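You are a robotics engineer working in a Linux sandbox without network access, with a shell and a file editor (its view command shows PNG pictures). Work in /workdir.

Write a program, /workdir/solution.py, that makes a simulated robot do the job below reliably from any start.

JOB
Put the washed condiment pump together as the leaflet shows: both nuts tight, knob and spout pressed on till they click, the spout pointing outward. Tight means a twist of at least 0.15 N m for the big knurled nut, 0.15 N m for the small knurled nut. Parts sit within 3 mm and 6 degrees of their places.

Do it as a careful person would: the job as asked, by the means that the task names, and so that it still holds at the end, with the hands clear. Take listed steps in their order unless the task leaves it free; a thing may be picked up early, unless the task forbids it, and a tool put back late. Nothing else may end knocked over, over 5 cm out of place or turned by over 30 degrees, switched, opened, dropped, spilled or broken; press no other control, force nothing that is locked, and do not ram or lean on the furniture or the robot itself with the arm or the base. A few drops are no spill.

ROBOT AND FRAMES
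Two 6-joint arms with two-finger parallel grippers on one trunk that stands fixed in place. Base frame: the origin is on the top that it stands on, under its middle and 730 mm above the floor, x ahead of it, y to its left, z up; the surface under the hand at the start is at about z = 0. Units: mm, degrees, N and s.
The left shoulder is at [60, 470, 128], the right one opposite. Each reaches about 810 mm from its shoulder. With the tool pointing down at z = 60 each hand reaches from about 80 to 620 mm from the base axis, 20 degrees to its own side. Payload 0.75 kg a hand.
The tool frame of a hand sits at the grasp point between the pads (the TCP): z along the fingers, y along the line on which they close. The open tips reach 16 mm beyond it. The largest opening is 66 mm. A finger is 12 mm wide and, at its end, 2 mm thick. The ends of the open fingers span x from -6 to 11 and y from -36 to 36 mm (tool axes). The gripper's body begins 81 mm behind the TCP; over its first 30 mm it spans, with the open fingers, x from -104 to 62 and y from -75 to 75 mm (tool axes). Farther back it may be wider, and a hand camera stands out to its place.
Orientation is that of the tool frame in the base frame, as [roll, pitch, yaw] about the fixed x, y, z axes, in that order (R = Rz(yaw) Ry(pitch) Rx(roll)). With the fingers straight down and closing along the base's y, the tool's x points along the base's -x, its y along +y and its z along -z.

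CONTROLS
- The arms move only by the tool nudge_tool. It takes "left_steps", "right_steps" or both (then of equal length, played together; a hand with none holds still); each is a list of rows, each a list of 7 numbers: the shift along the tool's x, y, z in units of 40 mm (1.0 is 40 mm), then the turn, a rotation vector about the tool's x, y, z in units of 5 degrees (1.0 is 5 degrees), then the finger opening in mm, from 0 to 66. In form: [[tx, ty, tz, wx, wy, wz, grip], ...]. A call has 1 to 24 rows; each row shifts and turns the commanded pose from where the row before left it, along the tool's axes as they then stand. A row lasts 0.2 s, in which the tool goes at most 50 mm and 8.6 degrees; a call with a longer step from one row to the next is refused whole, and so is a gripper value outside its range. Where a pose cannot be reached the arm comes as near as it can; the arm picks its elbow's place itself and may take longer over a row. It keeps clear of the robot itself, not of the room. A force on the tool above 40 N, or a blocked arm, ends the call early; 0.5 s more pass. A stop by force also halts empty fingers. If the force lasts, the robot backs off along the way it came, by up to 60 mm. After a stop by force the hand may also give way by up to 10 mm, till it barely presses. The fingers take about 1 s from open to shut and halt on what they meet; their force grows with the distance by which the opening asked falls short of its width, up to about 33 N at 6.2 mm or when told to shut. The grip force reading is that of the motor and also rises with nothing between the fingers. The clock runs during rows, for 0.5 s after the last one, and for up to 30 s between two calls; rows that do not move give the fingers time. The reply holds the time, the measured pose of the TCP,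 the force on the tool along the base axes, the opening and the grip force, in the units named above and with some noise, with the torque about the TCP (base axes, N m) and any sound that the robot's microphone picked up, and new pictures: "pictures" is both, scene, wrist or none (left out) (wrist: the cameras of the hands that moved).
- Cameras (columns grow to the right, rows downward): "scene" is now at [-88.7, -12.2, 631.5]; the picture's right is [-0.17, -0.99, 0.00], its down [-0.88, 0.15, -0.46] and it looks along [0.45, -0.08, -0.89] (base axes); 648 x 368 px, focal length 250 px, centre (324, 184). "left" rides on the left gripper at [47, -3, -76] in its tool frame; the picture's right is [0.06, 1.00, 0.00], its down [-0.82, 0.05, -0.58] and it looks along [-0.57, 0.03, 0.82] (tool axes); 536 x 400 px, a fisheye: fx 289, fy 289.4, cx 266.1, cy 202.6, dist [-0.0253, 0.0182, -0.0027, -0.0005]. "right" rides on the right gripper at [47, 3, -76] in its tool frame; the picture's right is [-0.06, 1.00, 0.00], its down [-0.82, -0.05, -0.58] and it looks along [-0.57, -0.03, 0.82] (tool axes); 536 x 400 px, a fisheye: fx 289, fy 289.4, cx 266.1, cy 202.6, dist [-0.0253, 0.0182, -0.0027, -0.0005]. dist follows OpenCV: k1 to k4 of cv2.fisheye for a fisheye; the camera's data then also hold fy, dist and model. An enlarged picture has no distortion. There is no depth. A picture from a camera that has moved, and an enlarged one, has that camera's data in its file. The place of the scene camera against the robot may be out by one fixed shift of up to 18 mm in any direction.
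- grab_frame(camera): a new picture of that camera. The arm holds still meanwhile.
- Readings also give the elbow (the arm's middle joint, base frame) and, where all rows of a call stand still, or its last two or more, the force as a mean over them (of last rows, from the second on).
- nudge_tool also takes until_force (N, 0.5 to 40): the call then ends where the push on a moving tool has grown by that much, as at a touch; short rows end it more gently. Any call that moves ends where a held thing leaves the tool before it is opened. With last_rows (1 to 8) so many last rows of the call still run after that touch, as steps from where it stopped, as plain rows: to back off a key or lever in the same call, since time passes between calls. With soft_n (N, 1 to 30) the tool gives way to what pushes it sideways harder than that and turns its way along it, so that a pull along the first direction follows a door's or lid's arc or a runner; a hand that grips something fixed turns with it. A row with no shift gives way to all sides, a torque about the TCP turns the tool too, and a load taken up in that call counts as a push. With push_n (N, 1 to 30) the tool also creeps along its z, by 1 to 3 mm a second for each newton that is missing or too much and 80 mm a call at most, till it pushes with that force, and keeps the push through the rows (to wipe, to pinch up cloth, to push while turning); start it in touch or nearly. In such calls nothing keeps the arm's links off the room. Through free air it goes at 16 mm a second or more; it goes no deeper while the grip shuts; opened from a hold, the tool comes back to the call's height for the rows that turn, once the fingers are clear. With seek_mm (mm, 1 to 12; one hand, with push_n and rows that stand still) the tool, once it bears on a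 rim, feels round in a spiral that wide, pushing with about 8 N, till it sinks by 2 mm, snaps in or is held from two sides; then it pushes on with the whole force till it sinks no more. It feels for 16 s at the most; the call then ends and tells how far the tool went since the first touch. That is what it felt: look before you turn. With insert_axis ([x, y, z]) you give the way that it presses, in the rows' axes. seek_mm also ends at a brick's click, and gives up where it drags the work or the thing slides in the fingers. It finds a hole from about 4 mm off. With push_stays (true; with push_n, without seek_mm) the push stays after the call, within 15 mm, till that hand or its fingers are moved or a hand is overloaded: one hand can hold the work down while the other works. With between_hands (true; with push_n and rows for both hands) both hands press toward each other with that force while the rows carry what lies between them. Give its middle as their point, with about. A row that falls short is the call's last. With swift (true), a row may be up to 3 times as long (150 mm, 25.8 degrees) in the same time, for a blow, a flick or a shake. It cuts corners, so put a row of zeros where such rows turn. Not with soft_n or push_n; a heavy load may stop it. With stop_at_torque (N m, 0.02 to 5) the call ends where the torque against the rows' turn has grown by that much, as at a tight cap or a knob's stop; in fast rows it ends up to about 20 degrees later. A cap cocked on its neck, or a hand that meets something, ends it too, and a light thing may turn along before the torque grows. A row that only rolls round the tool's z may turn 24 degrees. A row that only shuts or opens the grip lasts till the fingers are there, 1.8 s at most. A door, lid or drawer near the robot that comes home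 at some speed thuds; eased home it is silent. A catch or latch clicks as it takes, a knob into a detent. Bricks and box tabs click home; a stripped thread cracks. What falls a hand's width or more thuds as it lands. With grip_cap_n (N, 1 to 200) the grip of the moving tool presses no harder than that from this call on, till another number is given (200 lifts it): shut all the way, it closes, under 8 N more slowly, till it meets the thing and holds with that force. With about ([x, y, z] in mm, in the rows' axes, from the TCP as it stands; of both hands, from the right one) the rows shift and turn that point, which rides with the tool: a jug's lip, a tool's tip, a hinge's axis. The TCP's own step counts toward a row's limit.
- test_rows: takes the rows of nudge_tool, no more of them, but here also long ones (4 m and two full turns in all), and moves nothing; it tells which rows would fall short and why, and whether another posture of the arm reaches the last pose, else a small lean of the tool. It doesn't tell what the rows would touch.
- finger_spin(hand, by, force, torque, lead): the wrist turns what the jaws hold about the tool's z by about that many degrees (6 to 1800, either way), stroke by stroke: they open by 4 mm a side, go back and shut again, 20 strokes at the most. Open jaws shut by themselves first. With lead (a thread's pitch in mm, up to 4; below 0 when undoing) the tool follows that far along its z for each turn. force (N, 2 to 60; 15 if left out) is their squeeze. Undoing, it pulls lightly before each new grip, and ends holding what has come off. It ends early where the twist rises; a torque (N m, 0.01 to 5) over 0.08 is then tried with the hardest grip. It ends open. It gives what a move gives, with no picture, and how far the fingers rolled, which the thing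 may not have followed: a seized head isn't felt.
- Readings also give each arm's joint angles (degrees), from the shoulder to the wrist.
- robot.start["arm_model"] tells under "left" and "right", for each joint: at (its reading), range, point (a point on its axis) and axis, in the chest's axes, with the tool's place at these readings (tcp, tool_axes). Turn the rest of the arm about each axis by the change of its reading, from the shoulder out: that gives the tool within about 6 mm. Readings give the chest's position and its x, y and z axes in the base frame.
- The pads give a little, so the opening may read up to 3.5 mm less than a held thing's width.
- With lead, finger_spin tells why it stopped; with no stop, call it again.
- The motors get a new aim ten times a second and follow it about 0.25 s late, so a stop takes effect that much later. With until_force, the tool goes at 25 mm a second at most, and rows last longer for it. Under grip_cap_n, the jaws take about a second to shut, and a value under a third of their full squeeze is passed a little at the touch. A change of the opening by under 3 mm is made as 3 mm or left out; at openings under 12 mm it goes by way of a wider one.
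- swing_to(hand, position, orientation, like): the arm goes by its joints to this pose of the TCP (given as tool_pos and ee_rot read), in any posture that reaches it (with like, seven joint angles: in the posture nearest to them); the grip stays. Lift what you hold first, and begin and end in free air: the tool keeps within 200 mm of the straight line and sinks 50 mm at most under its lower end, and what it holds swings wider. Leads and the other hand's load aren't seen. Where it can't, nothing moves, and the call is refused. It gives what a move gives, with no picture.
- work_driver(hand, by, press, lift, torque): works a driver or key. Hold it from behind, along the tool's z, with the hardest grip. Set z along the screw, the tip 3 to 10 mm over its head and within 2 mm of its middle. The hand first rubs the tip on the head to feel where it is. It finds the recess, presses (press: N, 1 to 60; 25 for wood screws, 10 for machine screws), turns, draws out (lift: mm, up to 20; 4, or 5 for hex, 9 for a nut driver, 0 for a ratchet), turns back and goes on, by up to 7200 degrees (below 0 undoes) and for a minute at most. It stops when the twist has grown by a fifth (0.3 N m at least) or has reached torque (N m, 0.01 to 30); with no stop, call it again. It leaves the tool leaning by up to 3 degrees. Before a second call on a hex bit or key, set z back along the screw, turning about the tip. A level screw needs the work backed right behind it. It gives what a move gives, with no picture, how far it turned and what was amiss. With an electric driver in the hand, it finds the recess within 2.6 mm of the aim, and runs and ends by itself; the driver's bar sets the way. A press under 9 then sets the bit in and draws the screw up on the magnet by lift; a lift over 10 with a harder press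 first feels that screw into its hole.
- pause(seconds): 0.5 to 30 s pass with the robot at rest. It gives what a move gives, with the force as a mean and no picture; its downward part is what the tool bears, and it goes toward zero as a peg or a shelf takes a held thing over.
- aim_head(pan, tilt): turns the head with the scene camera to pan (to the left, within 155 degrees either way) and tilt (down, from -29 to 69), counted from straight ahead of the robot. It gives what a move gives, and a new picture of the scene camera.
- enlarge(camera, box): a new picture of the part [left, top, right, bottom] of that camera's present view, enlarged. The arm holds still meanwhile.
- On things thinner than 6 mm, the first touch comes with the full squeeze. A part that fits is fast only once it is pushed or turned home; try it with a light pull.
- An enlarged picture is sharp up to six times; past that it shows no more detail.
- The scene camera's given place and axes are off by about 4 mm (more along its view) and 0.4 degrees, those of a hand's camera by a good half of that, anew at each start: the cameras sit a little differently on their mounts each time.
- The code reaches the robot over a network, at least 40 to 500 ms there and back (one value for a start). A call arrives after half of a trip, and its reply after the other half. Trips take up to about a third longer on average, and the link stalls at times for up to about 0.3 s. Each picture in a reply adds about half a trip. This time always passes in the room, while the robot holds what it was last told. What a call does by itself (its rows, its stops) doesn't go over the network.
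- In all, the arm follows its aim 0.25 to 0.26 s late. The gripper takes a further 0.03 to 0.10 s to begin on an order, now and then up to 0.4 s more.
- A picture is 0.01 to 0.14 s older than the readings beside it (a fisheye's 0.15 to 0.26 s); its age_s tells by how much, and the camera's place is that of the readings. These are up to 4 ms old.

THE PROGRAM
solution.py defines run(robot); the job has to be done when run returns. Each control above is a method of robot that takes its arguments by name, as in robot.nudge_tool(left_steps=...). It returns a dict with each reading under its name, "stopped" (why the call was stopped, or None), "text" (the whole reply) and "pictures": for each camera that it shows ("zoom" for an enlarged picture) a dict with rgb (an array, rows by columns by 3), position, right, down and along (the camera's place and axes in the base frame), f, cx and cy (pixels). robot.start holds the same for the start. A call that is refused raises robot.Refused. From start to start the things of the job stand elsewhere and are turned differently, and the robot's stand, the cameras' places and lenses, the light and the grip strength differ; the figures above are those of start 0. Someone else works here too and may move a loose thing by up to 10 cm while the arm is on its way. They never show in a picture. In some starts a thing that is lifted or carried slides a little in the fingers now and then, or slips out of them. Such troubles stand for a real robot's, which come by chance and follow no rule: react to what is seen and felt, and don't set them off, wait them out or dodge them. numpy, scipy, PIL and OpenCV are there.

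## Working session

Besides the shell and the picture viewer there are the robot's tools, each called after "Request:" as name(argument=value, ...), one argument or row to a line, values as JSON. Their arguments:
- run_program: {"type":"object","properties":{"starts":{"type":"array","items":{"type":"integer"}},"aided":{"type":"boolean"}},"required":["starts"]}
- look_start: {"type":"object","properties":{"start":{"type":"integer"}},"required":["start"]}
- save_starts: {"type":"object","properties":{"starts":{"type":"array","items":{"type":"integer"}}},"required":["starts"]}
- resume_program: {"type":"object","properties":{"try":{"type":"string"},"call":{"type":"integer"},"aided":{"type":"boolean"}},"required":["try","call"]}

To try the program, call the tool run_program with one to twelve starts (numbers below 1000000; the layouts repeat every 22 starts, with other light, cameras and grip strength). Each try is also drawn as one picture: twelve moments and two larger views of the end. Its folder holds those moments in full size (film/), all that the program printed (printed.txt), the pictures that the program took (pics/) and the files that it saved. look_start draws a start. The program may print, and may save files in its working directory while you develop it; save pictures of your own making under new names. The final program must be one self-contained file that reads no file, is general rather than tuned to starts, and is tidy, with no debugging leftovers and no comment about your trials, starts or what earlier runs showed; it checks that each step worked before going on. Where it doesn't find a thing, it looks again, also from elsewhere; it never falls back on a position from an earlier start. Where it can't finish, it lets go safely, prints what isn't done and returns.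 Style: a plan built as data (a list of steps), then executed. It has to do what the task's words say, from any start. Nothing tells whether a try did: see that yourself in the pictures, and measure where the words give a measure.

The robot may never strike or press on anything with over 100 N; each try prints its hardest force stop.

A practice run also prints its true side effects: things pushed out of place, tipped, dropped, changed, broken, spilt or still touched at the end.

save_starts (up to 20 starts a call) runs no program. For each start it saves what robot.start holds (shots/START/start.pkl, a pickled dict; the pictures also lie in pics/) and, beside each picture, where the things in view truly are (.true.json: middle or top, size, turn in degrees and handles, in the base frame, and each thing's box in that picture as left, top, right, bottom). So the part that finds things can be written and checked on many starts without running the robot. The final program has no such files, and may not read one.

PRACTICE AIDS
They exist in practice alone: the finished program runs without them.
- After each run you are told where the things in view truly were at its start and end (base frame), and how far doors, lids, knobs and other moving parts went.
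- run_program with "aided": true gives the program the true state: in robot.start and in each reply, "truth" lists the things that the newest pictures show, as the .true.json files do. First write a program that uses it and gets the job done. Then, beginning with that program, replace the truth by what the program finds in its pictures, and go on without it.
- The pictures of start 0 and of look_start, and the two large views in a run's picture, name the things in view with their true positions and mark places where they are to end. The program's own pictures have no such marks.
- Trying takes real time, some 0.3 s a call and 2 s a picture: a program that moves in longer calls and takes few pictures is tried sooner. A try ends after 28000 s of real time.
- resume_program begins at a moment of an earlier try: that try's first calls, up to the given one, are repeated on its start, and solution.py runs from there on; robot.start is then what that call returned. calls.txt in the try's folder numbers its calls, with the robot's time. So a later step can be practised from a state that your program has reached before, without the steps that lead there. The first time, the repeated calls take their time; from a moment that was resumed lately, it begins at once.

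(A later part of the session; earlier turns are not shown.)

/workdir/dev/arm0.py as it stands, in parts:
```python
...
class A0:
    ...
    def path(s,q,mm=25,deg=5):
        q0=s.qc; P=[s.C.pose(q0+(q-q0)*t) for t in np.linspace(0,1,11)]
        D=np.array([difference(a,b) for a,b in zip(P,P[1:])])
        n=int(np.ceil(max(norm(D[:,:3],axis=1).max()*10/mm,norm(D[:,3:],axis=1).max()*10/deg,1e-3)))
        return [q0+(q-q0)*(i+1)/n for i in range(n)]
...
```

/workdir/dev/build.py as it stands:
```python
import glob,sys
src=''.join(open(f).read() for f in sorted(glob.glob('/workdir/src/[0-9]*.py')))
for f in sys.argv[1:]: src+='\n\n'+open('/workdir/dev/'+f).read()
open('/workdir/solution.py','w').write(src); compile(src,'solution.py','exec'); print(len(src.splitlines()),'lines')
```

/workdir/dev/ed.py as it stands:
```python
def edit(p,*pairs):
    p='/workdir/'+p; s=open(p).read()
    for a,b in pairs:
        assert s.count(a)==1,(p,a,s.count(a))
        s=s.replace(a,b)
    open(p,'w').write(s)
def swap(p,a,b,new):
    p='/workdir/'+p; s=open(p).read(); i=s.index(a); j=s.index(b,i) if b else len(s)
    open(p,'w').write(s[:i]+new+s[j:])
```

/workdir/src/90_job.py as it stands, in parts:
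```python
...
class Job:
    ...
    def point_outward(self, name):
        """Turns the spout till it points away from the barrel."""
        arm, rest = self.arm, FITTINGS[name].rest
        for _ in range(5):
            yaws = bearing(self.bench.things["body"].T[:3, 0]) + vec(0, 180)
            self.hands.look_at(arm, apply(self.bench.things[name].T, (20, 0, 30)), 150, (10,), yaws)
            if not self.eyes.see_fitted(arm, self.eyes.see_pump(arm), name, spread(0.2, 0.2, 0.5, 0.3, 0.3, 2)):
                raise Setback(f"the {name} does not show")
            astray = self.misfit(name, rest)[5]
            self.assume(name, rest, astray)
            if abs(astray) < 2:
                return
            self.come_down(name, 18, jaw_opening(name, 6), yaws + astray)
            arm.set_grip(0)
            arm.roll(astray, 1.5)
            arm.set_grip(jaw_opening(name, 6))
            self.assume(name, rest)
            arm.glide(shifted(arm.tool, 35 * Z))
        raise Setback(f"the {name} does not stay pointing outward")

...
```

```bash
cd /workdir; cat src/75_eyes.py src/65_grasps.py
```

```text
# ---------------------------------------------------------------------------
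# Keeping the bench up to date by what the cameras show.
# ---------------------------------------------------------------------------

FAINT, SURE, PLAIN = 0.3, 0.5, 0.7
SIDE_ON = 0.45


def level(T):
    """The pose stood upright on the table."""
    return frame(T[:3, 3] * (1, 1, 0), turn(Z * bearing(T[:3, 0])))


def carried(old, new):
    """The motion from one pose of a part to another, less the spin where that is of no account."""
    if old.name in UNSYMMETRIC:
        return new.T @ inverse(old.T)
    return shifted(about(old.middle, turn_onto(old.axis, new.axis)), new.middle - old.middle)


def along_axes(R, shifts, turns):
    """A doubt with these scatters along and round the axes of R."""
    both = block_diag(R, R)
    return both @ spread(*shifts, *turns) @ both.T


def refit(thing, view, pivot, doubt, hiders, anew=False):
    """The thing where the view shows it, and how well it shows. Where it shows poorly, the doubt is
    widened. A spring has to be tried in several spins."""
    spring, trials = thing.name == "spring", []
    loose = np.r_[0 * Z, thing.axis] * (10 if spring else 0)
    for factor, handicap in ((1, 0), (9, 0.08)):
        for spin in range(0, 360, 40) if spring and (anew or handicap) else (0,):
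            spun = thing.moved(about(thing.middle, turn(thing.axis * spin)))
            found = sight([spun], view, pivot, factor * doubt + thing.doubt + np.outer(loose, loose), hiders)
            seen = spun.moved(found.move)
            trials.append((seen, view.agreement([seen], hiders), handicap))
        seen, score, _ = max(trials, key=lambda trial: trial[1] - trial[2])
        if score > SURE + 0.1:
            break
    seen.doubt = thing.doubt / 3
    return seen, score


def is_red(view, ball):
    red, green, _ = view.sample(view.project(ball.middle + circle(4, 2)[0] * 4)).mean(0)
    return red > 1.7 * green


class Eyes:
    def __init__(self, link, bench):
        self.link, self.bench, self.head = link, bench, None

    @staticmethod
    def hiders(arm):
        return [arm.fingers] + ([] if arm.held is None else [arm.load])

    def overview(self):
        """The scene camera's picture of the bench: whole, and enlarged."""
        picture = self.link("aim_head", pan=-8, tilt=62)["pictures"]["scene"]
        view = View(picture, self.head)
        if self.head is None:
            locate_camera(view)
            self.head = view.T
        return view, View(mosaic(self.link, picture), self.head)

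    def survey(self):
        """Finds all that the scene camera shows, the large and plain things first."""
        whole, enlarged = self.overview()
        Search(whole, self.bench, UPRIGHTS + STAND).find([KINDS[name] for name in LEAFLETS], 0.35)
        search = Search(enlarged, self.bench, UPRIGHTS + STAND)
        for names, sure in ((BOARDS, 0.35), (PARTS[:1], 0.35), (PARTS[1:9], 0.6), (PARTS[1:], 0.35)):
            search.find([KINDS[name] for name in self.bench.lost(names)], sure)
        self.bench.clutter = search.clutter()

    def search(self, view, hiders, names, sure):
        """Those of the named things that a view shows, wherever they were thought to be."""
        search = Search(view, self.bench.without(names), hiders + UPRIGHTS + STAND)
        return search.find([self.bench.kind(name) for name in names], sure)

    def review(self, view, hiders, wanted=(), sure=0.5):
        """Looks for the wanted things, and for any loose part that does not show where it should."""
        bench, names = self.bench, list(wanted)
        for thing in bench.others(*wanted, *bench.fitted, *BOARDS, *LEAFLETS):
            before = hiders + UPRIGHTS + bench.others(thing.name, *BOARDS)
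            shown = len(view.outline([thing], before)[0]) * 4 / view.scale(thing.middle)
            if thing.name in bench.doubted or (shown > 4 * thing.radius and view.best_shift([thing], 5, before)[1] < 0.3):
                names.append(thing.name)
        for thing in self.search(view, hiders, names, sure) if names else ():
            bench.put(thing)

    def take_bearings(self, arm):
        """Sets the arm's idea of its pose right by all that is known on the bench. Returns the picture."""
        view = arm.view()
        arm.calibrate(view, self.bench.others(*self.bench.doubted), self.hiders(arm))
        return view

    def close_look(self, arm, thing, mm):
        """A loose part as it shows within a few times mm of where it is put, and how well."""
        tilt = 0.3 if abs(thing.axis[2]) > 0.9995 else 2 * mm
        doubt = spread(mm, mm, 0.6 + 0.1 * tilt, tilt, tilt, 1.5 * mm)
        hiders = [arm.fingers] + self.bench.others(thing.name)
        return refit(thing, arm.view(thing.beads()), thing.middle, doubt, hiders, mm > 1)

    def see(self, arm, name, mm, whole=None):
        """Finds a loose part again. If it shows poorly or lies oddly, the whole picture is searched
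        for a better match."""
        trials = [self.close_look(arm, self.bench.things[name], mm)]
        if whole and (trials[0][1] < PLAIN or oddity(trials[0][0]) > 0.02):
            trials += [self.close_look(arm, rival, mm) for rival in self.search(whole, [arm.fingers], [name], 0.3)]
        seen, score = max(trials, key=lambda trial: trial[1] - oddity(trial[0]) / 3)
        if score < FAINT + 0.08:
            self.bench.doubted.add(name)
            raise Setback(f"the {name} is not where it was")
        self.bench.put(seen)
        return seen

    def see_load(self, arm, view=None, fresh=False):
        """Finds how a part sits in the fingers: it may have slid up or down, or swung round the pads."""
        load, tool = arm.load, arm.tool
        doubt = along_axes(tool[:3, :3], (0.3, 1.0 if fresh else 0.3, 0.3), (1.0, 2.0, 1.0)) + spread(0, 0, 1.5, 0, 0, 0)
        pivot, view = apply(tool, PAD + (TIP - BITE) * Z), view or arm.view(load.beads())

        def moved(slide, swing):
            thing = load.moved(shifted(about(pivot, turn(tool[:3, 1] * swing)), -slide * Z))
            handicap = 0.06 * bool(slide or swing) + 0.007 * (slide + abs(swing))
            return *refit(thing, view, pivot, doubt, [arm.fingers] + self.bench.pump), handicap

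        trials = [moved(0, 0)]
        if trials[0][1] < (SURE if load.name == "spring" else PLAIN):
            trials += [moved(*way) for way in itertools.product((0, 3.5, 7), (0, -9, 9, -20, 20)) if any(way)]
        seen, score, _ = max(trials, key=lambda trial: trial[1] - trial[2])
        if score >= SURE:
            arm.held = seen.moved(inverse(tool))
        elif fresh or trials[0][1] < FAINT:
            raise Setback(f"the {load.name} has shifted in the fingers")

    def see_touching(self, arm, view, lead, height):
        """The same for a part whose point lead is known to bear on a rim at this height. That tells
        how far off it is, unless it is seen from the side."""
        load = arm.load
        point = apply(load.T, lead)
        ray = unit(point - view.eye)
        if ray[2] > -SIDE_ON or abs(height - point[2]) > 2.5:
            return
        load = load.at(shifted(load.T, ray * (height - point[2]) / ray[2]))
        doubt = spread(1, 1, 0.1, 0, 0, 0) + along_axes(arm.tool[:3, :3], 0 * Z, (0.3, 0.5, 0.3))
        seen, score = refit(load, view, apply(load.T, lead), doubt, [arm.fingers] + self.bench.pump)
        if score >= SURE:
            arm.held = seen.moved(inverse(arm.tool))

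    def see_pump(self, arm, mm=1.0):
        """Finds the pump again, by all in it but the plunger, which may lean. Returns the picture,
        which also shows the arm's load."""
        bench, hiders = self.bench, self.hiders(arm)
        body = bench.things["body"]
        view = arm.view(np.concatenate([thing.beads() for thing in bench.pump + hiders[1:]]))
        back = level(body.T) @ inverse(body.T)
        things = [thing.moved(back) for thing in bench.pump if thing.name != "plunger"]
        hiders += [thing for thing in bench.pump if thing.name == "plunger"]
        pivot = min(apply(level(body.T), [BARREL + 100 * Z, RISER + 100 * Z]), key=lambda post: norm(post - arm.tool[:3, 3]))

        def within(mm, yaw):
            spun = about(pivot, turn(Z * yaw))
            found = sight([thing.moved(spun) for thing in things], view, pivot, spread(mm, mm, 0.5, 0.2, 0.2, 0.7 * mm), hiders)
            return found._replace(move=found.move @ spun)

        found = within(mm, 0)
        if found.share < 0.58:
            wider = max((within(3 * mm, yaw) for yaw in range(-9, 10, 3)), key=lambda other: other.share)
            found = wider if wider.share > found.share + 0.08 else found
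        if found.share >= 0.35:
            bench.move_pump(found.move @ back)
        elif found.count > 100:
            bench.doubted.add("body")
            raise Setback("the pump is not where it was")
        if found.share >= 0.5 and "cover plate" in bench.fitted:
            self.see_plate(arm, view)
        return view

    def see_plate(self, arm, view):
        """Finds where the cover plate lies, within the play of its holes."""
        self.see_fitted(arm, view, "cover plate", spread(0.2, 0.2, 0.01, 0.01, 0.01, 0.4))
        plate, middle = self.bench.things["cover plate"], self.bench.in_pump(85 * Z)
        play = norm(apply(plate.T, [BARREL, RISER]) - apply(middle, [BARREL, RISER]), axis=1).max()
        self.bench.put(plate.at(between(middle, plate.T, 1 / max(play, 1))))

    def shows_in_barrel(self, view, thing, mm):
        """How well a part shows in the barrel or through its mouth."""
        lid = Thing("lid", [Slab(oblong(200, 200), 106, 107, holes=[(0, 0, 15.3)])], self.bench.in_pump(BARREL))
        return refit(thing, view, thing.middle, spread(mm, mm, mm, 0.1, 0.1, 0.1), [lid], True)[1]

    def see_fitted(self, arm, view, name, doubt):
        """Finds how a part stands in the pump. Tells whether it shows."""
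        thing, hiders = self.bench.things[name], self.hiders(arm) + self.bench.others(name)
        spins = [thing.at(thing.T @ frame(R=turn(Z * yaw))) for yaw in (range(-60, 61, 2) if name == "spout" else (0,))]
        spins.sort(key=lambda spun: -view.agreement([spun], hiders, 3))
        seen, score = max((refit(spun, view, spun.T[:3, 3], doubt, hiders) for spun in spins[:5]), key=lambda trial: trial[1])
        if score >= SURE:
            self.bench.things[name] = seen
        return score >= SURE


# ---------------------------------------------------------------------------
# Choosing grasps and routes.
# ---------------------------------------------------------------------------

Grip = namedtuple("Grip", "width heights spins tilts lean")
Grip.__doc__ = """How a part is held: across this width, at one of these heights on its axis (the first
is best), turned by one of the spins round that axis and tilted about the jaws' line, best by lean."""
ROUND, WIDE, ANY = tuple(range(0, 360, 15)), tuple(range(-60, 61, 10)), tuple(range(-180, 180, 10))
GRIPS = {
    "inlet ball": Grip(19, (10.5, 12), ROUND, WIDE, 10),
    "outlet ball": Grip(14, (9, 10), ROUND, WIDE, 10),
    "spring": Grip(28, (48, 42, 53), ROUND, WIDE, 15),
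    "plunger": Grip(11.8, (72, 82, 62, 50, 38, 30), ROUND, WIDE, 15),
    "cover plate": Grip(58, (4, 8), (0, 180), WIDE, 0),
    "big nut": Grip(47, (11, 14, 7), ROUND, ANY, 15),
    "small nut": Grip(33, (9.5, 11.5), ROUND, WIDE, 15),
    "spout": Grip(29, (20, 14, 26, 9), ROUND + (82, 98, 262, 278), ANY, 15),
    "first collar": Grip(24, (10, 12), ROUND, WIDE, 15),
    "second collar": Grip(24, (10, 12), ROUND, WIDE, 15),
    "knob": Grip(37.6, (19, 22), ROUND, ANY, 15),
}
UNSYMMETRIC = ("cover plate", "spout")
REVERSIBLE = ("spring", "small nut", "first collar", "second collar", "cover plate")
BITE = 6.0
BACK_OFF = 55.0
RELAY = 5.5
Choice = namedtuple("Choice", "cost arm thing grasp opening goal")
NO_CHOICE = Choice(np.inf, None, None, None, None, None)


def cheapest(choices):
    return min([NO_CHOICE, *choices], key=lambda choice: choice.cost)


def jaw_opening(name, gap):
    return int(min(GRIPS[name].width + 2 * gap, WIDEST))


@functools.lru_cache(maxsize=None)
def grasps(name):
    """The tool's poses in the part's frame, by height, tilt and spin, and what each costs."""
    grip, cloud = GRIPS[name], KINDS[name].thing.cloud
    jutting = cloud[np.hypot(*cloud[:, :2].T) > grip.width / 2 + 2] if name in ("spout", "plunger") else cloud[:0]
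    poses = np.zeros((len(grip.heights), len(grip.tilts), len(grip.spins), 4, 4))
    costs = np.zeros(poses.shape[:3])
    for i, j, k in np.ndindex(costs.shape):
        R = turn(Z * grip.spins[k]) @ turn(Y * -grip.tilts[j]) @ DOWN
        T = poses[i, j, k] = frame(grip.heights[i] * Z - R @ (PAD + (TIP - BITE) * Z), R)
        room = min(hand_room(T, jaw_opening(name, gap), jutting) for gap in (0, 4, 8))
        costs[i, j, k] = 0.7 * i + (min(abs(grip.tilts[j] - grip.lean), 70) / 25) ** 2 + cramp(room + 1)
    return poses, costs


def cramp(room):
    """The cost of having so few mm to spare."""
    return np.where(room < 0, np.inf, np.clip(1 - room / 6, 0, 1) ** 2 * 3)


def strain(q):
    """The cost of postures: a stretched elbow, a straight wrist and a rolled forearm serve badly."""
    cost = (np.maximum(75 - q[..., 2], 0) / 15) ** 2 + (np.maximum(40 - q[..., 4], 0) / 12) ** 2 \
        + (q[..., 3] / 70) ** 2 + (np.maximum(np.abs(q[..., 5]) - 130, 0) / 30) ** 2
    return np.nan_to_num(cost, nan=np.inf, posinf=np.inf)


def backed(T, mm):
    return T @ frame(-mm * Z)


def rate(arm, thing, bench, gap, rise=25.0, beads=None, lenience=0.0):
    """What each grasp of a thing costs where it is. Without beads, only the floor is heeded."""
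    poses, costs = grasps(thing.name)
    poses, opening = thing.T @ poses, jaw_opening(thing.name, gap)
    lifted = frame(rise * Z) @ poses
    q = arm.postures(poses)
    costs = costs + np.maximum(strain(q), 0.5 * strain(arm.postures(lifted)))
    costs[~np.isfinite(strain(arm.postures(backed(poses, 30))))] = np.inf
    costs += cramp((np.min([arm.own_room(T) for T in (poses, lifted, backed(poses, 40))], axis=0) + 6) / 6 + lenience)
    viable = np.isfinite(costs)
    costs[viable] += cramp(2 * floor_room(poses[viable], opening, bench) + lenience)
    if beads is not None:
        tree = cKDTree(beads)
        near = beads[norm(beads - thing.middle, axis=1) < 330]
        for index in zip(*np.nonzero(np.isfinite(costs))):
            rooms = [hand_room(T[index], opening, near) for T in (poses, lifted)] + [forearm_room(arm, q[index], tree)]
            costs[index] += cramp(min(rooms) + lenience)
    return costs


def best_pair(name, here, there):
    """The cheapest grasp that serves in two places: its cost, its index, and its spin's index there."""
    spins = np.broadcast_to(np.arange(here.shape[2]), here.shape)
    if name not in UNSYMMETRIC:
        there, spins = there.min(2, keepdims=True), np.broadcast_to(there.argmin(2)[..., None], here.shape)
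    total = here + there - np.nan_to_num(grasps(name)[1], posinf=0)
    index = np.unravel_index(np.argmin(total), total.shape)
    return total[index], index, spins[index]


def ends(thing):
    """The thing, and the same turned over where that makes no difference."""
    flip = about(thing.centre, turn(X * 180))
    return [thing] + [thing.at(thing.T @ flip)] * (thing.name in REVERSIBLE)


class Planner:
    """spent: the tool's poses in which the present part has been taken to no avail."""

    def __init__(self, arms, bench):
        self.arms, self.bench, self.spent = arms, bench, []

    def picks(self, arm, thing):
        """Ways to take a thing up: (thing, opening, costs of its grasps)."""
        beads, found = self.bench.beads(thing.name), []
        for end in ends(thing):
            poses = end.T @ grasps(thing.name)[0]
            way = np.minimum(np.nan_to_num(np.abs(arm.postures(poses) - arm.q)[..., 3:].sum(-1)) / 30, 1.5)
            again = sum(norm((poses - T)[..., :3, :] * (1, 1, 1, 0.01), axis=(-2, -1)) < 0.8 for T in self.spent)
            for gap, extra in ((8, 0), (4, 1.5)):
                costs = rate(arm, end, self.bench, gap, beads=beads) + extra + way + 2 * again
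                found.append((end, jaw_opening(thing.name, gap), costs))
        return [pick for pick in found if np.isfinite(pick[2]).any()]

    @staticmethod
    def choose(arm, picks, goal, there, extra=0.0):
        choices = []
        for thing, opening, here in picks:
            cost, index, spin = best_pair(thing.name, here, there)
            poses = grasps(thing.name)[0]
            spun = goal.T @ poses[(*index[:2], spin)] @ inverse(poses[index])
            choices.append(Choice(cost + extra, arm, thing, poses[index], opening, spun))
        return cheapest(choices)

    def free_spots(self, name):
        """Places on the table with room all round, that both arms reach."""
        spots = np.array(list(itertools.product(range(120, 330, 30), range(-330, 100, 30), [0])), float)
        beads = np.concatenate([self.bench.beads(name)] + [self.bench.things[board].beads() for board in BOARDS
                                                           if board in self.bench.things])
        room = cKDTree(beads[beads[:, 2] < 140, :2]).query(spots[:, :2])[0]
        reach = norm((spots - self.arms[0].chain.shoulder)[:, :2], axis=1)
        merit = np.minimum(room, 110) - 0.25 * np.abs(reach - 430)
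        spots, merit, chosen = spots[room > 60], merit[room > 60], []
        for spot in spots[np.argsort(-merit)]:
            if all(norm(spot - other) > 70 for other in chosen):
                chosen.append(spot)
        return chosen[:4]

    def rests(self, thing):
        return [resting(thing, R, spot) for spot in self.free_spots(thing.name) for R in KINDS[thing.name].steady]

    def relay(self, name, picks, at_seat, beads):
        """The best way to set a part down elsewhere, from where it can go on to its seat."""
        main, rests = self.arms[0], self.rests(self.bench.things[name])
        tables = [rate(main, rest, self.bench, 6) + RELAY + angle_between(rest.axis, Z) / 60 for rest in rests]
        onward = [best_pair(name, table, at_seat)[0] for table in tables]
        by_way = np.min([at_seat + np.inf] + [table + cost for table, cost in zip(tables, onward)], axis=0)
        onward = [min(cost, best_pair(name, table, by_way)[0]) for table, cost in zip(tables, onward)]

        def transfer(arm, rest, cost, beads=None):
            if beads is not None and np.isfinite(cost):
                cost = max(cost, min(best_pair(name, rate(main, rest, self.bench, 6, beads=beads), there)[0] + RELAY
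                                     for there in (at_seat, by_way)))
            return self.choose(arm, picks[arm], rest, rate(arm, rest, self.bench, 6, beads=beads), cost)

        ways = [(arm, *pair) for arm in picks for pair in zip(rests, onward) if picks[arm] and np.isfinite(pair[1])]
        ways.sort(key=lambda way: transfer(*way).cost)
        return cheapest(transfer(*way, beads) for way in ways[:6])

    def carry(self, arm, goals, gap, rise=25.0):
        """The best way to bring what an arm holds to one of some poses."""
        name, beads = arm.held.name, self.bench.beads()
        poses, costs = grasps(name)
        apart = norm((poses - inverse(arm.held.T))[..., :3, :] * (1, 1, 1, 0.03), axis=(-2, -1)) + 9 * np.isinf(costs)
        picks = [(arm.load, jaw_opening(name, gap), np.where(apart == apart.min(), costs, np.inf))]

        def to(goal, beads=None):
            return self.choose(arm, picks, goal, rate(arm, goal, self.bench, gap, rise, beads, 3.0))

        goals = sorted((arm.held.at(goal) for goal in goals), key=lambda goal: to(goal).cost)
        return cheapest(to(goal, beads) for goal in goals[:4])

    def plan(self, name, seat, rise):
        """How to take a part up so as to bring it to its seat, or first to a better place on the table.
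        Returns the choice and whether its goal is the seat."""
        main, thing, beads = self.arms[0], self.bench.things[name], self.bench.beads(name)
        at_seat = rate(main, thing.at(seat), self.bench, 4, rise, beads)
        picks = {main: self.picks(main, thing)}
        choice = direct = self.choose(main, picks[main], thing.at(seat), at_seat)
        if direct.cost > 2 * RELAY:
            picks.update({arm: self.picks(arm, thing) for arm in self.arms[1:]})
            choice = cheapest([direct, self.relay(name, picks, at_seat, beads)])
        if choice.cost == np.inf:
            raise Setback(f"there is no room to take hold of the {name}")
        return choice, choice is direct

    def easiest(self, arm, poses, spare):
        """Of some poses of the tool, the one that the arm takes most easily, with so many mm to spare."""
        beads, poses = self.bench.beads(), np.array(poses)
        q = arm.postures(poses)
        costs = strain(q) + np.nan_to_num(np.abs(q - arm.q).sum(-1)) / 100
        costs += cramp(np.array([hand_room(T, round(arm.grip), beads) for T in poses]) - spare)
        costs += cramp(arm.own_room(poses) / 4)
        if costs.min() == np.inf:
            raise Setback("the arm does not reach there")
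        return poses[np.argmin(costs)]

    def route(self, arm, goal):
        """Joint angles along a way to a posture that keeps the hand and its load clear of everything."""
        beads = self.bench.beads()
        tree = cKDTree(beads)

        def room(q):
            T = arm.pose_at(q)
            rooms = [hand_room(T, round(arm.grip if arm.held is None else arm.width), beads),
                     floor_room(T, round(WIDEST), self.bench), forearm_room(arm, q, tree), arm.own_room(T) + 5]
            if arm.held is not None:
                load = arm.held.moved(T).beads()
                rooms += [tree.query(load)[0].min() - 4, (load[:, 2] - self.bench.floor(load)).min()]
            return min(rooms)

        def slack(q):
            """The room beyond what is wanted: 25 mm, but less near the ends if they are cramped."""
            return room(q) - min(25, *(spare - 1 + 0.2 * norm(arm.pose_at(q)[:3, 3] - end) for end, spare in needs))

        begin, way, best = arm.q, None, -18
        needs = [(arm.pose_at(q)[:3, 3], room(q)) for q in (begin, goal)]
        for corners in detours(arm, begin, goal):
            legs = list(zip(corners, corners[1:]))
            least = 0
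            for q in (q for leg in legs for q in arm.sweep(*leg, 12.0)):
                least = min(least, slack(q))
                if least <= best:
                    break
            path = [q for leg in legs for q in arm.sweep(*leg)]
            if least > best and arm.may_follow(path):
                way, best = path, least
            if best == 0:
                break
        if way is None:
            raise Setback("there is no clear way for the arm")
        return way


def detours(arm, begin, goal):
    """Chains of postures from one to another, the shortest first: the hand may first go straight up,
    and the arm may rise, fold, and keep the hand's slant or not."""
    lifted = arm.postures(shifted(arm.pose_at(begin), 45 * Z))
    yield [begin, goal]
    for rise, fold, lift, keep in sorted(itertools.product((0, 5, 10, 16, 24, 34), (0, 12, 25), (0, 8), (0, 1)), key=sum):
        offset, first = vec(0, -rise - fold, fold, 0, keep * rise, 0), [begin, lifted] if lift else [begin]
        corners = first + [first[-1] + offset, goal + offset] * bool(rise + fold) + [goal]
        if len(corners) > 2 and rise >= keep and arm.chain.room(np.array(corners)).min() >= 1:
            yield corners


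def resting(thing, R, spot):
    """The thing in this rotation, lying on the level of a spot with its middle over it."""
    middle = R @ thing.centre
    return thing.at(frame(spot - (*middle[:2], (thing.cloud @ R.T)[:, 2].min()), R))
```

```bash
cd /workdir; for s in 1 2 3 4 5 12 19; do echo "== $s"; grep -E "PLAN.*relay|SETBACK|PRINT|STOPPED|FALLS|LOST|SWING|LOAD MOVED|thud" runs/049_start$s/log.txt | grep -v "SWING.*\[ *-\?0\.[0-9]* " | sed -E 's/ +/ /g' | cut -c1-150 | head -24; done
```

```text
== 1
[2 1s] SWING right [ 2.6 0.3 -4.6 0.1 1.1 -0.1] [2.09 0.33 0.37]
[4 3s] SWING left [ 2.3 -0.4 -4.6 0. 1.1 -0.1] [ 1.81 -0.39 0.33]
[75 234s] TEXT nudge_tool heard: thud
[217 567s] STOPPED nudge_tool stopped in row 21 (right hand): the torque grew by the amount asked; the commanded pose is now the measured one
[312 751s] STOPPED nudge_tool stopped in row 8 (right hand): the torque grew by the amount asked; the commanded pose is now the measured one
[345 843s] PLAN spout relay left cost 29.9 open 45 tilt -120.0 [-22. 56. 57. -58. 87. 113.] [ -76. 39. 76. -32. 53. -104.] [456. 119. 19.] [115. -88. 
[368 902s] LOAD MOVED spout [ 0.41 1.1 -14.56 -1.64 -2.45 3.57]
[412 977s] SETBACK in glide the arm does not reach there
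[412 977s] PRINT put the spout on the riser: the arm does not reach there
[542 1228s] PRINT The pump is put together.
== 2
[2 1s] SWING right [ 2.3 0.5 -4.1 0. 1.2 -0. ] [1.82 0.54 0.84]
[4 2s] SWING left [ 2.9 -0.5 -4.2 0.1 0.9 -0.1] [ 2.41 -0.51 0.75]
[43 198s] TEXT nudge_tool heard: thud
[69 242s] LOAD MOVED spring [ 0.31 0.2 0.12 -0.19 -0.13 -4.32]
[78 262s] LOAD MOVED spring [ 0.06 -0.13 0.01 -0.21 0.02 -4.56]
[86 285s] PLAN plunger relay right cost 32.2 open 19 tilt -60.0 [ 26. 42. 80. 51. 77. -82.] [ 75. 29. 97. -30. 77. 130.] [ 413. -141. 13.] [ 274. -154
[236 624s] STOPPED nudge_tool stopped in row 21 (right hand): the torque grew by the amount asked; the commanded pose is now the measured one
[314 787s] STOPPED nudge_tool stopped in row 23 (right hand): the torque grew by the amount asked; the commanded pose is now the measured one
[352 921s] PLAN spout relay right cost 51.4 open 45 tilt 150.0 [ 55. 44. 71. 44. 80. -114.] [ 98. 2. 133. -31. 60. -50.] [213. -8. 12.] [ 120. -214. 4
[372 992s] PLAN spout relay right cost 26.4 open 45 tilt 140.0 [ 55. 16. 120. 28. 78. 22.] [110. 14. 133. -46. 70. 136.] [ 119. -240. 19.] [ 101. -213
[495 1261s] PRINT put the knob on the rod: the knob is not where it was
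[526 1301s] PRINT put the knob on the rod: the knob has shifted in the fingers
[581 1407s] PRINT The pump is put together.
== 3
[2 1s] SWING right [ 2.9 -1. -5.2 0. 1.2 -0.1] [ 2.43 -0.97 -0.22]
[4 3s] SWING left [ 2.7 -1.1 -4.1 -0. 1.1 0. ] [ 2.22 -1.14 0.85]
[46 199s] TEXT nudge_tool heard: thud
[213 609s] STOPPED nudge_tool stopped in row 20 (right hand): the torque grew by the amount asked; the commanded pose is now the measured one
[250 695s] LOAD MOVED big nut [-1.57 0.4 0.7 2.43 9.32 0.18]
[285 774s] STOPPED nudge_tool stopped in row 23 (right hand): the torque grew by the amount asked; the commanded pose is now the measured one
[317 854s] PLAN spout relay left cost 27.6 open 45 tilt 140.0 [-30. 29. 98. -48. 58. -71.] [-74. 47. 71. -61. 47. 102.] [362. 126. 19.] [ 115. -148. 1
[508 1233s] PRINT The pump is put together.
== 4
[4 3s] SWING left [ 2.3 0.4 -4.6 0.1 1. -0.1] [1.85 0.37 0.35]
[14 95s] PLAN inlet ball relay left cost 10.9 open 35 tilt 30.0 [-36. 41. 73. -7. 37. 13.] [-70. 29. 96. -36. 56. 101.] [548. 92. 10.] [120. 0. -0.]
[120 363s] PLAN plunger relay left cost 7.1 open 27 tilt 10.0 [-37. 16. 98. 2. 57. -8.] [-82. 21. 91. -2. 59. 8.] [421. 201. 49.] [120. -0. 0.]
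[278 706s] STOPPED nudge_tool stopped in row 23 (right hand): the torque grew by the amount asked; the commanded pose is now the measured one
[296 727s] STOPPED nudge_tool stopped in row 2 (right hand): the torque grew by the amount asked; the commanded pose is now the measured one
[367 878s] STOPPED nudge_tool stopped in row 22 (right hand): the torque grew by the amount asked; the commanded pose is now the measured one
[572 1328s] PRINT The pump is put together.
== 5
[2 1s] SWING right [ 2.3 1.3 -4.4 -0.1 1. -0.1] [1.81 1.3 0.49]
[4 3s] SWING left [ 2.2 -0.6 -3.2 -0.1 0.9 0. ] [ 1.65 -0.6 1.7 ]
[59 221s] LOAD MOVED spring [-0.04 0.08 0.62 -0.23 -0.36 5.56]
[187 502s] STOPPED nudge_tool stopped in row 21 (right hand): the torque grew by the amount asked; the commanded pose is now the measured one
[270 666s] STOPPED nudge_tool stopped in row 23 (right hand): the torque grew by the amount asked; the commanded pose is now the measured one
[400 908s] FALLS SHORT [ 30. -27. 156. 2. 51. -31.] 7
[400 908s] SETBACK in glide the hand would come too near the robot's body
[400 908s] PRINT put the second collar on the rod: the hand would come too near the robot's body
[475 1033s] PRINT The pump is put together.
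== 12
[2 1s] SWING right [ 2.9 0.6 -4.7 -0.1 1.2 0.1] [2.43 0.6 0.24]
[4 3s] SWING left [ 2.5 -1.4 -4.8 0. 1. -0.1] [ 2.01 -1.41 0.13]
[62 220s] LOAD MOVED spring [-0.39 0.08 -0.06 -0.21 -5.31 0.3 ]
[72 251s] LOAD MOVED spring [-0.08 0.1 0.12 0.1 0.12 5.37]
[115 352s] STOPPED nudge_tool stopped in row 6 (right hand): the held thing left the tool; the commanded pose is now the measured one
[115 352s] SETBACK in move the right arm was stopped in row 6 (right hand): the held thing left the tool; the commanded pose is now the measured one
[115 352s] PRINT lay the cover plate on: the right arm was stopped in row 6 (right hand): the held thing left the tool; the commanded pose is now the 
[187 481s] LOAD MOVED small nut [-0.16 -0.77 0.13 -4.66 0.84 -0.09]
[227 582s] STOPPED nudge_tool stopped in row 22 (right hand): the torque grew by the amount asked; the commanded pose is now the measured one
[300 746s] STOPPED nudge_tool stopped in row 21 (right hand): the torque grew by the amount asked; the commanded pose is now the measured one
[316 769s] STOPPED nudge_tool stopped in row 3 (right hand): the torque grew by the amount asked; the commanded pose is now the measured one
[324 783s] PLAN outlet ball relay left cost 17.0 open 30 tilt 30.0 [ -47. 39. 77. 20. 87. -142.] [-74. 47. 63. -1. 41. 2.] [404. 203. 7.] [ 240. -150.
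[523 1242s] PRINT The pump is put together.
== 19
[2 2s] SWING right [ 2.1 1. -5.1 0.1 1.3 0.1] [ 1.64 0.99 -0.16]
[4 3s] SWING left [ 2.6 0.1 -4.6 -0.1 1. 0. ] [2.14 0.08 0.38]
[79 282s] LOAD MOVED spring [ 0.04 -0.11 0.16 -0.17 -0.01 4.76]
[144 424s] SETBACK in glide the arm does not reach there
[144 424s] PRINT put the small nut on the riser: the arm does not reach there
[146 430s] PLAN small nut relay left cost 9.7 open 49 tilt 30.0 [ -46. 16. 108. -5. 51. -131.] [-73. 38. 78. -34. 61. 93.] [332. 165. 17.] [120. -60. 
[160 471s] PRINT put the small nut on the riser: the small nut is not where it was
[234 646s] STOPPED nudge_tool stopped in row 21 (right hand): the torque grew by the amount asked; the commanded pose is now the measured one
[310 810s] STOPPED nudge_tool stopped in row 20 (right hand): the torque grew by the amount asked; the commanded pose is now the measured one
[346 931s] PLAN spout relay right cost 53.5 open 45 tilt -120.0 [ 74. 33. 85. -25. 39. -146.] [116. 16. 136. -56. 74. 156.] [255. 85. 20.] [ 120. -214
[371 1019s] PLAN spout relay right cost 26.8 open 45 tilt -130.0 [ 52. 19. 120. 33. 82. -154.] [109. 8. 137. -45. 60. -39.] [ 118. -238. 19.] [ 101. -
[531 1347s] PRINT The pump is put together.
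```

```bash
cd /workdir; cat > /tmp/e.py <<'E'
import sys; sys.path.insert(0,'/workdir/dev')
from ed import *
edit('/workdir/src/90_job.py',("""        for _ in range(5):
            yaws = bearing""","""        for near_enough in (1.5, 1.5, 2, 2.5, 3):
            yaws = bearing"""),("if abs(astray) < 2:","if abs(astray) < near_enough:"))
E
python /tmp/e.py; python dev/build.py dbg.py trace.py; df -h /workdir | tail -1
```

```text
2552 lines
/dev/vda        252G  7.4G   74G  10% /Traceback (most recent call last):
  File "/tmp/e.py", line 3, in <module>
    edit('/workdir/src/90_job.py',("""        for _ in range(5):
    ~~~~^^^^^^^^^^^^^^^^^^^^^^^^^^^^^^^^^^^^^^^^^^^^^^^^^^^^^^^^
                yaws = bearing""","""        for near_enough in (1.5, 1.5, 2, 2.5, 3):
                ^^^^^^^^^^^^^^^^^^^^^^^^^^^^^^^^^^^^^^^^^^^^^^^^^^^^^^^^^^^^^^^^^^^^^^
                yaws = bearing"""),("if abs(astray) < 2:","if abs(astray) < near_enough:"))
                ^^^^^^^^^^^^^^^^^^^^^^^^^^^^^^^^^^^^^^^^^^^^^^^^^^^^^^^^^^^^^^^^^^^^^^^^^^^
  File "/workdir/dev/ed.py", line 2, in edit
    p='/workdir/'+p; s=open(p).read()
                       ~~~~^^^
FileNotFoundError: [Errno 2] No such file or directory: '/workdir//workdir/src/90_job.py'
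```

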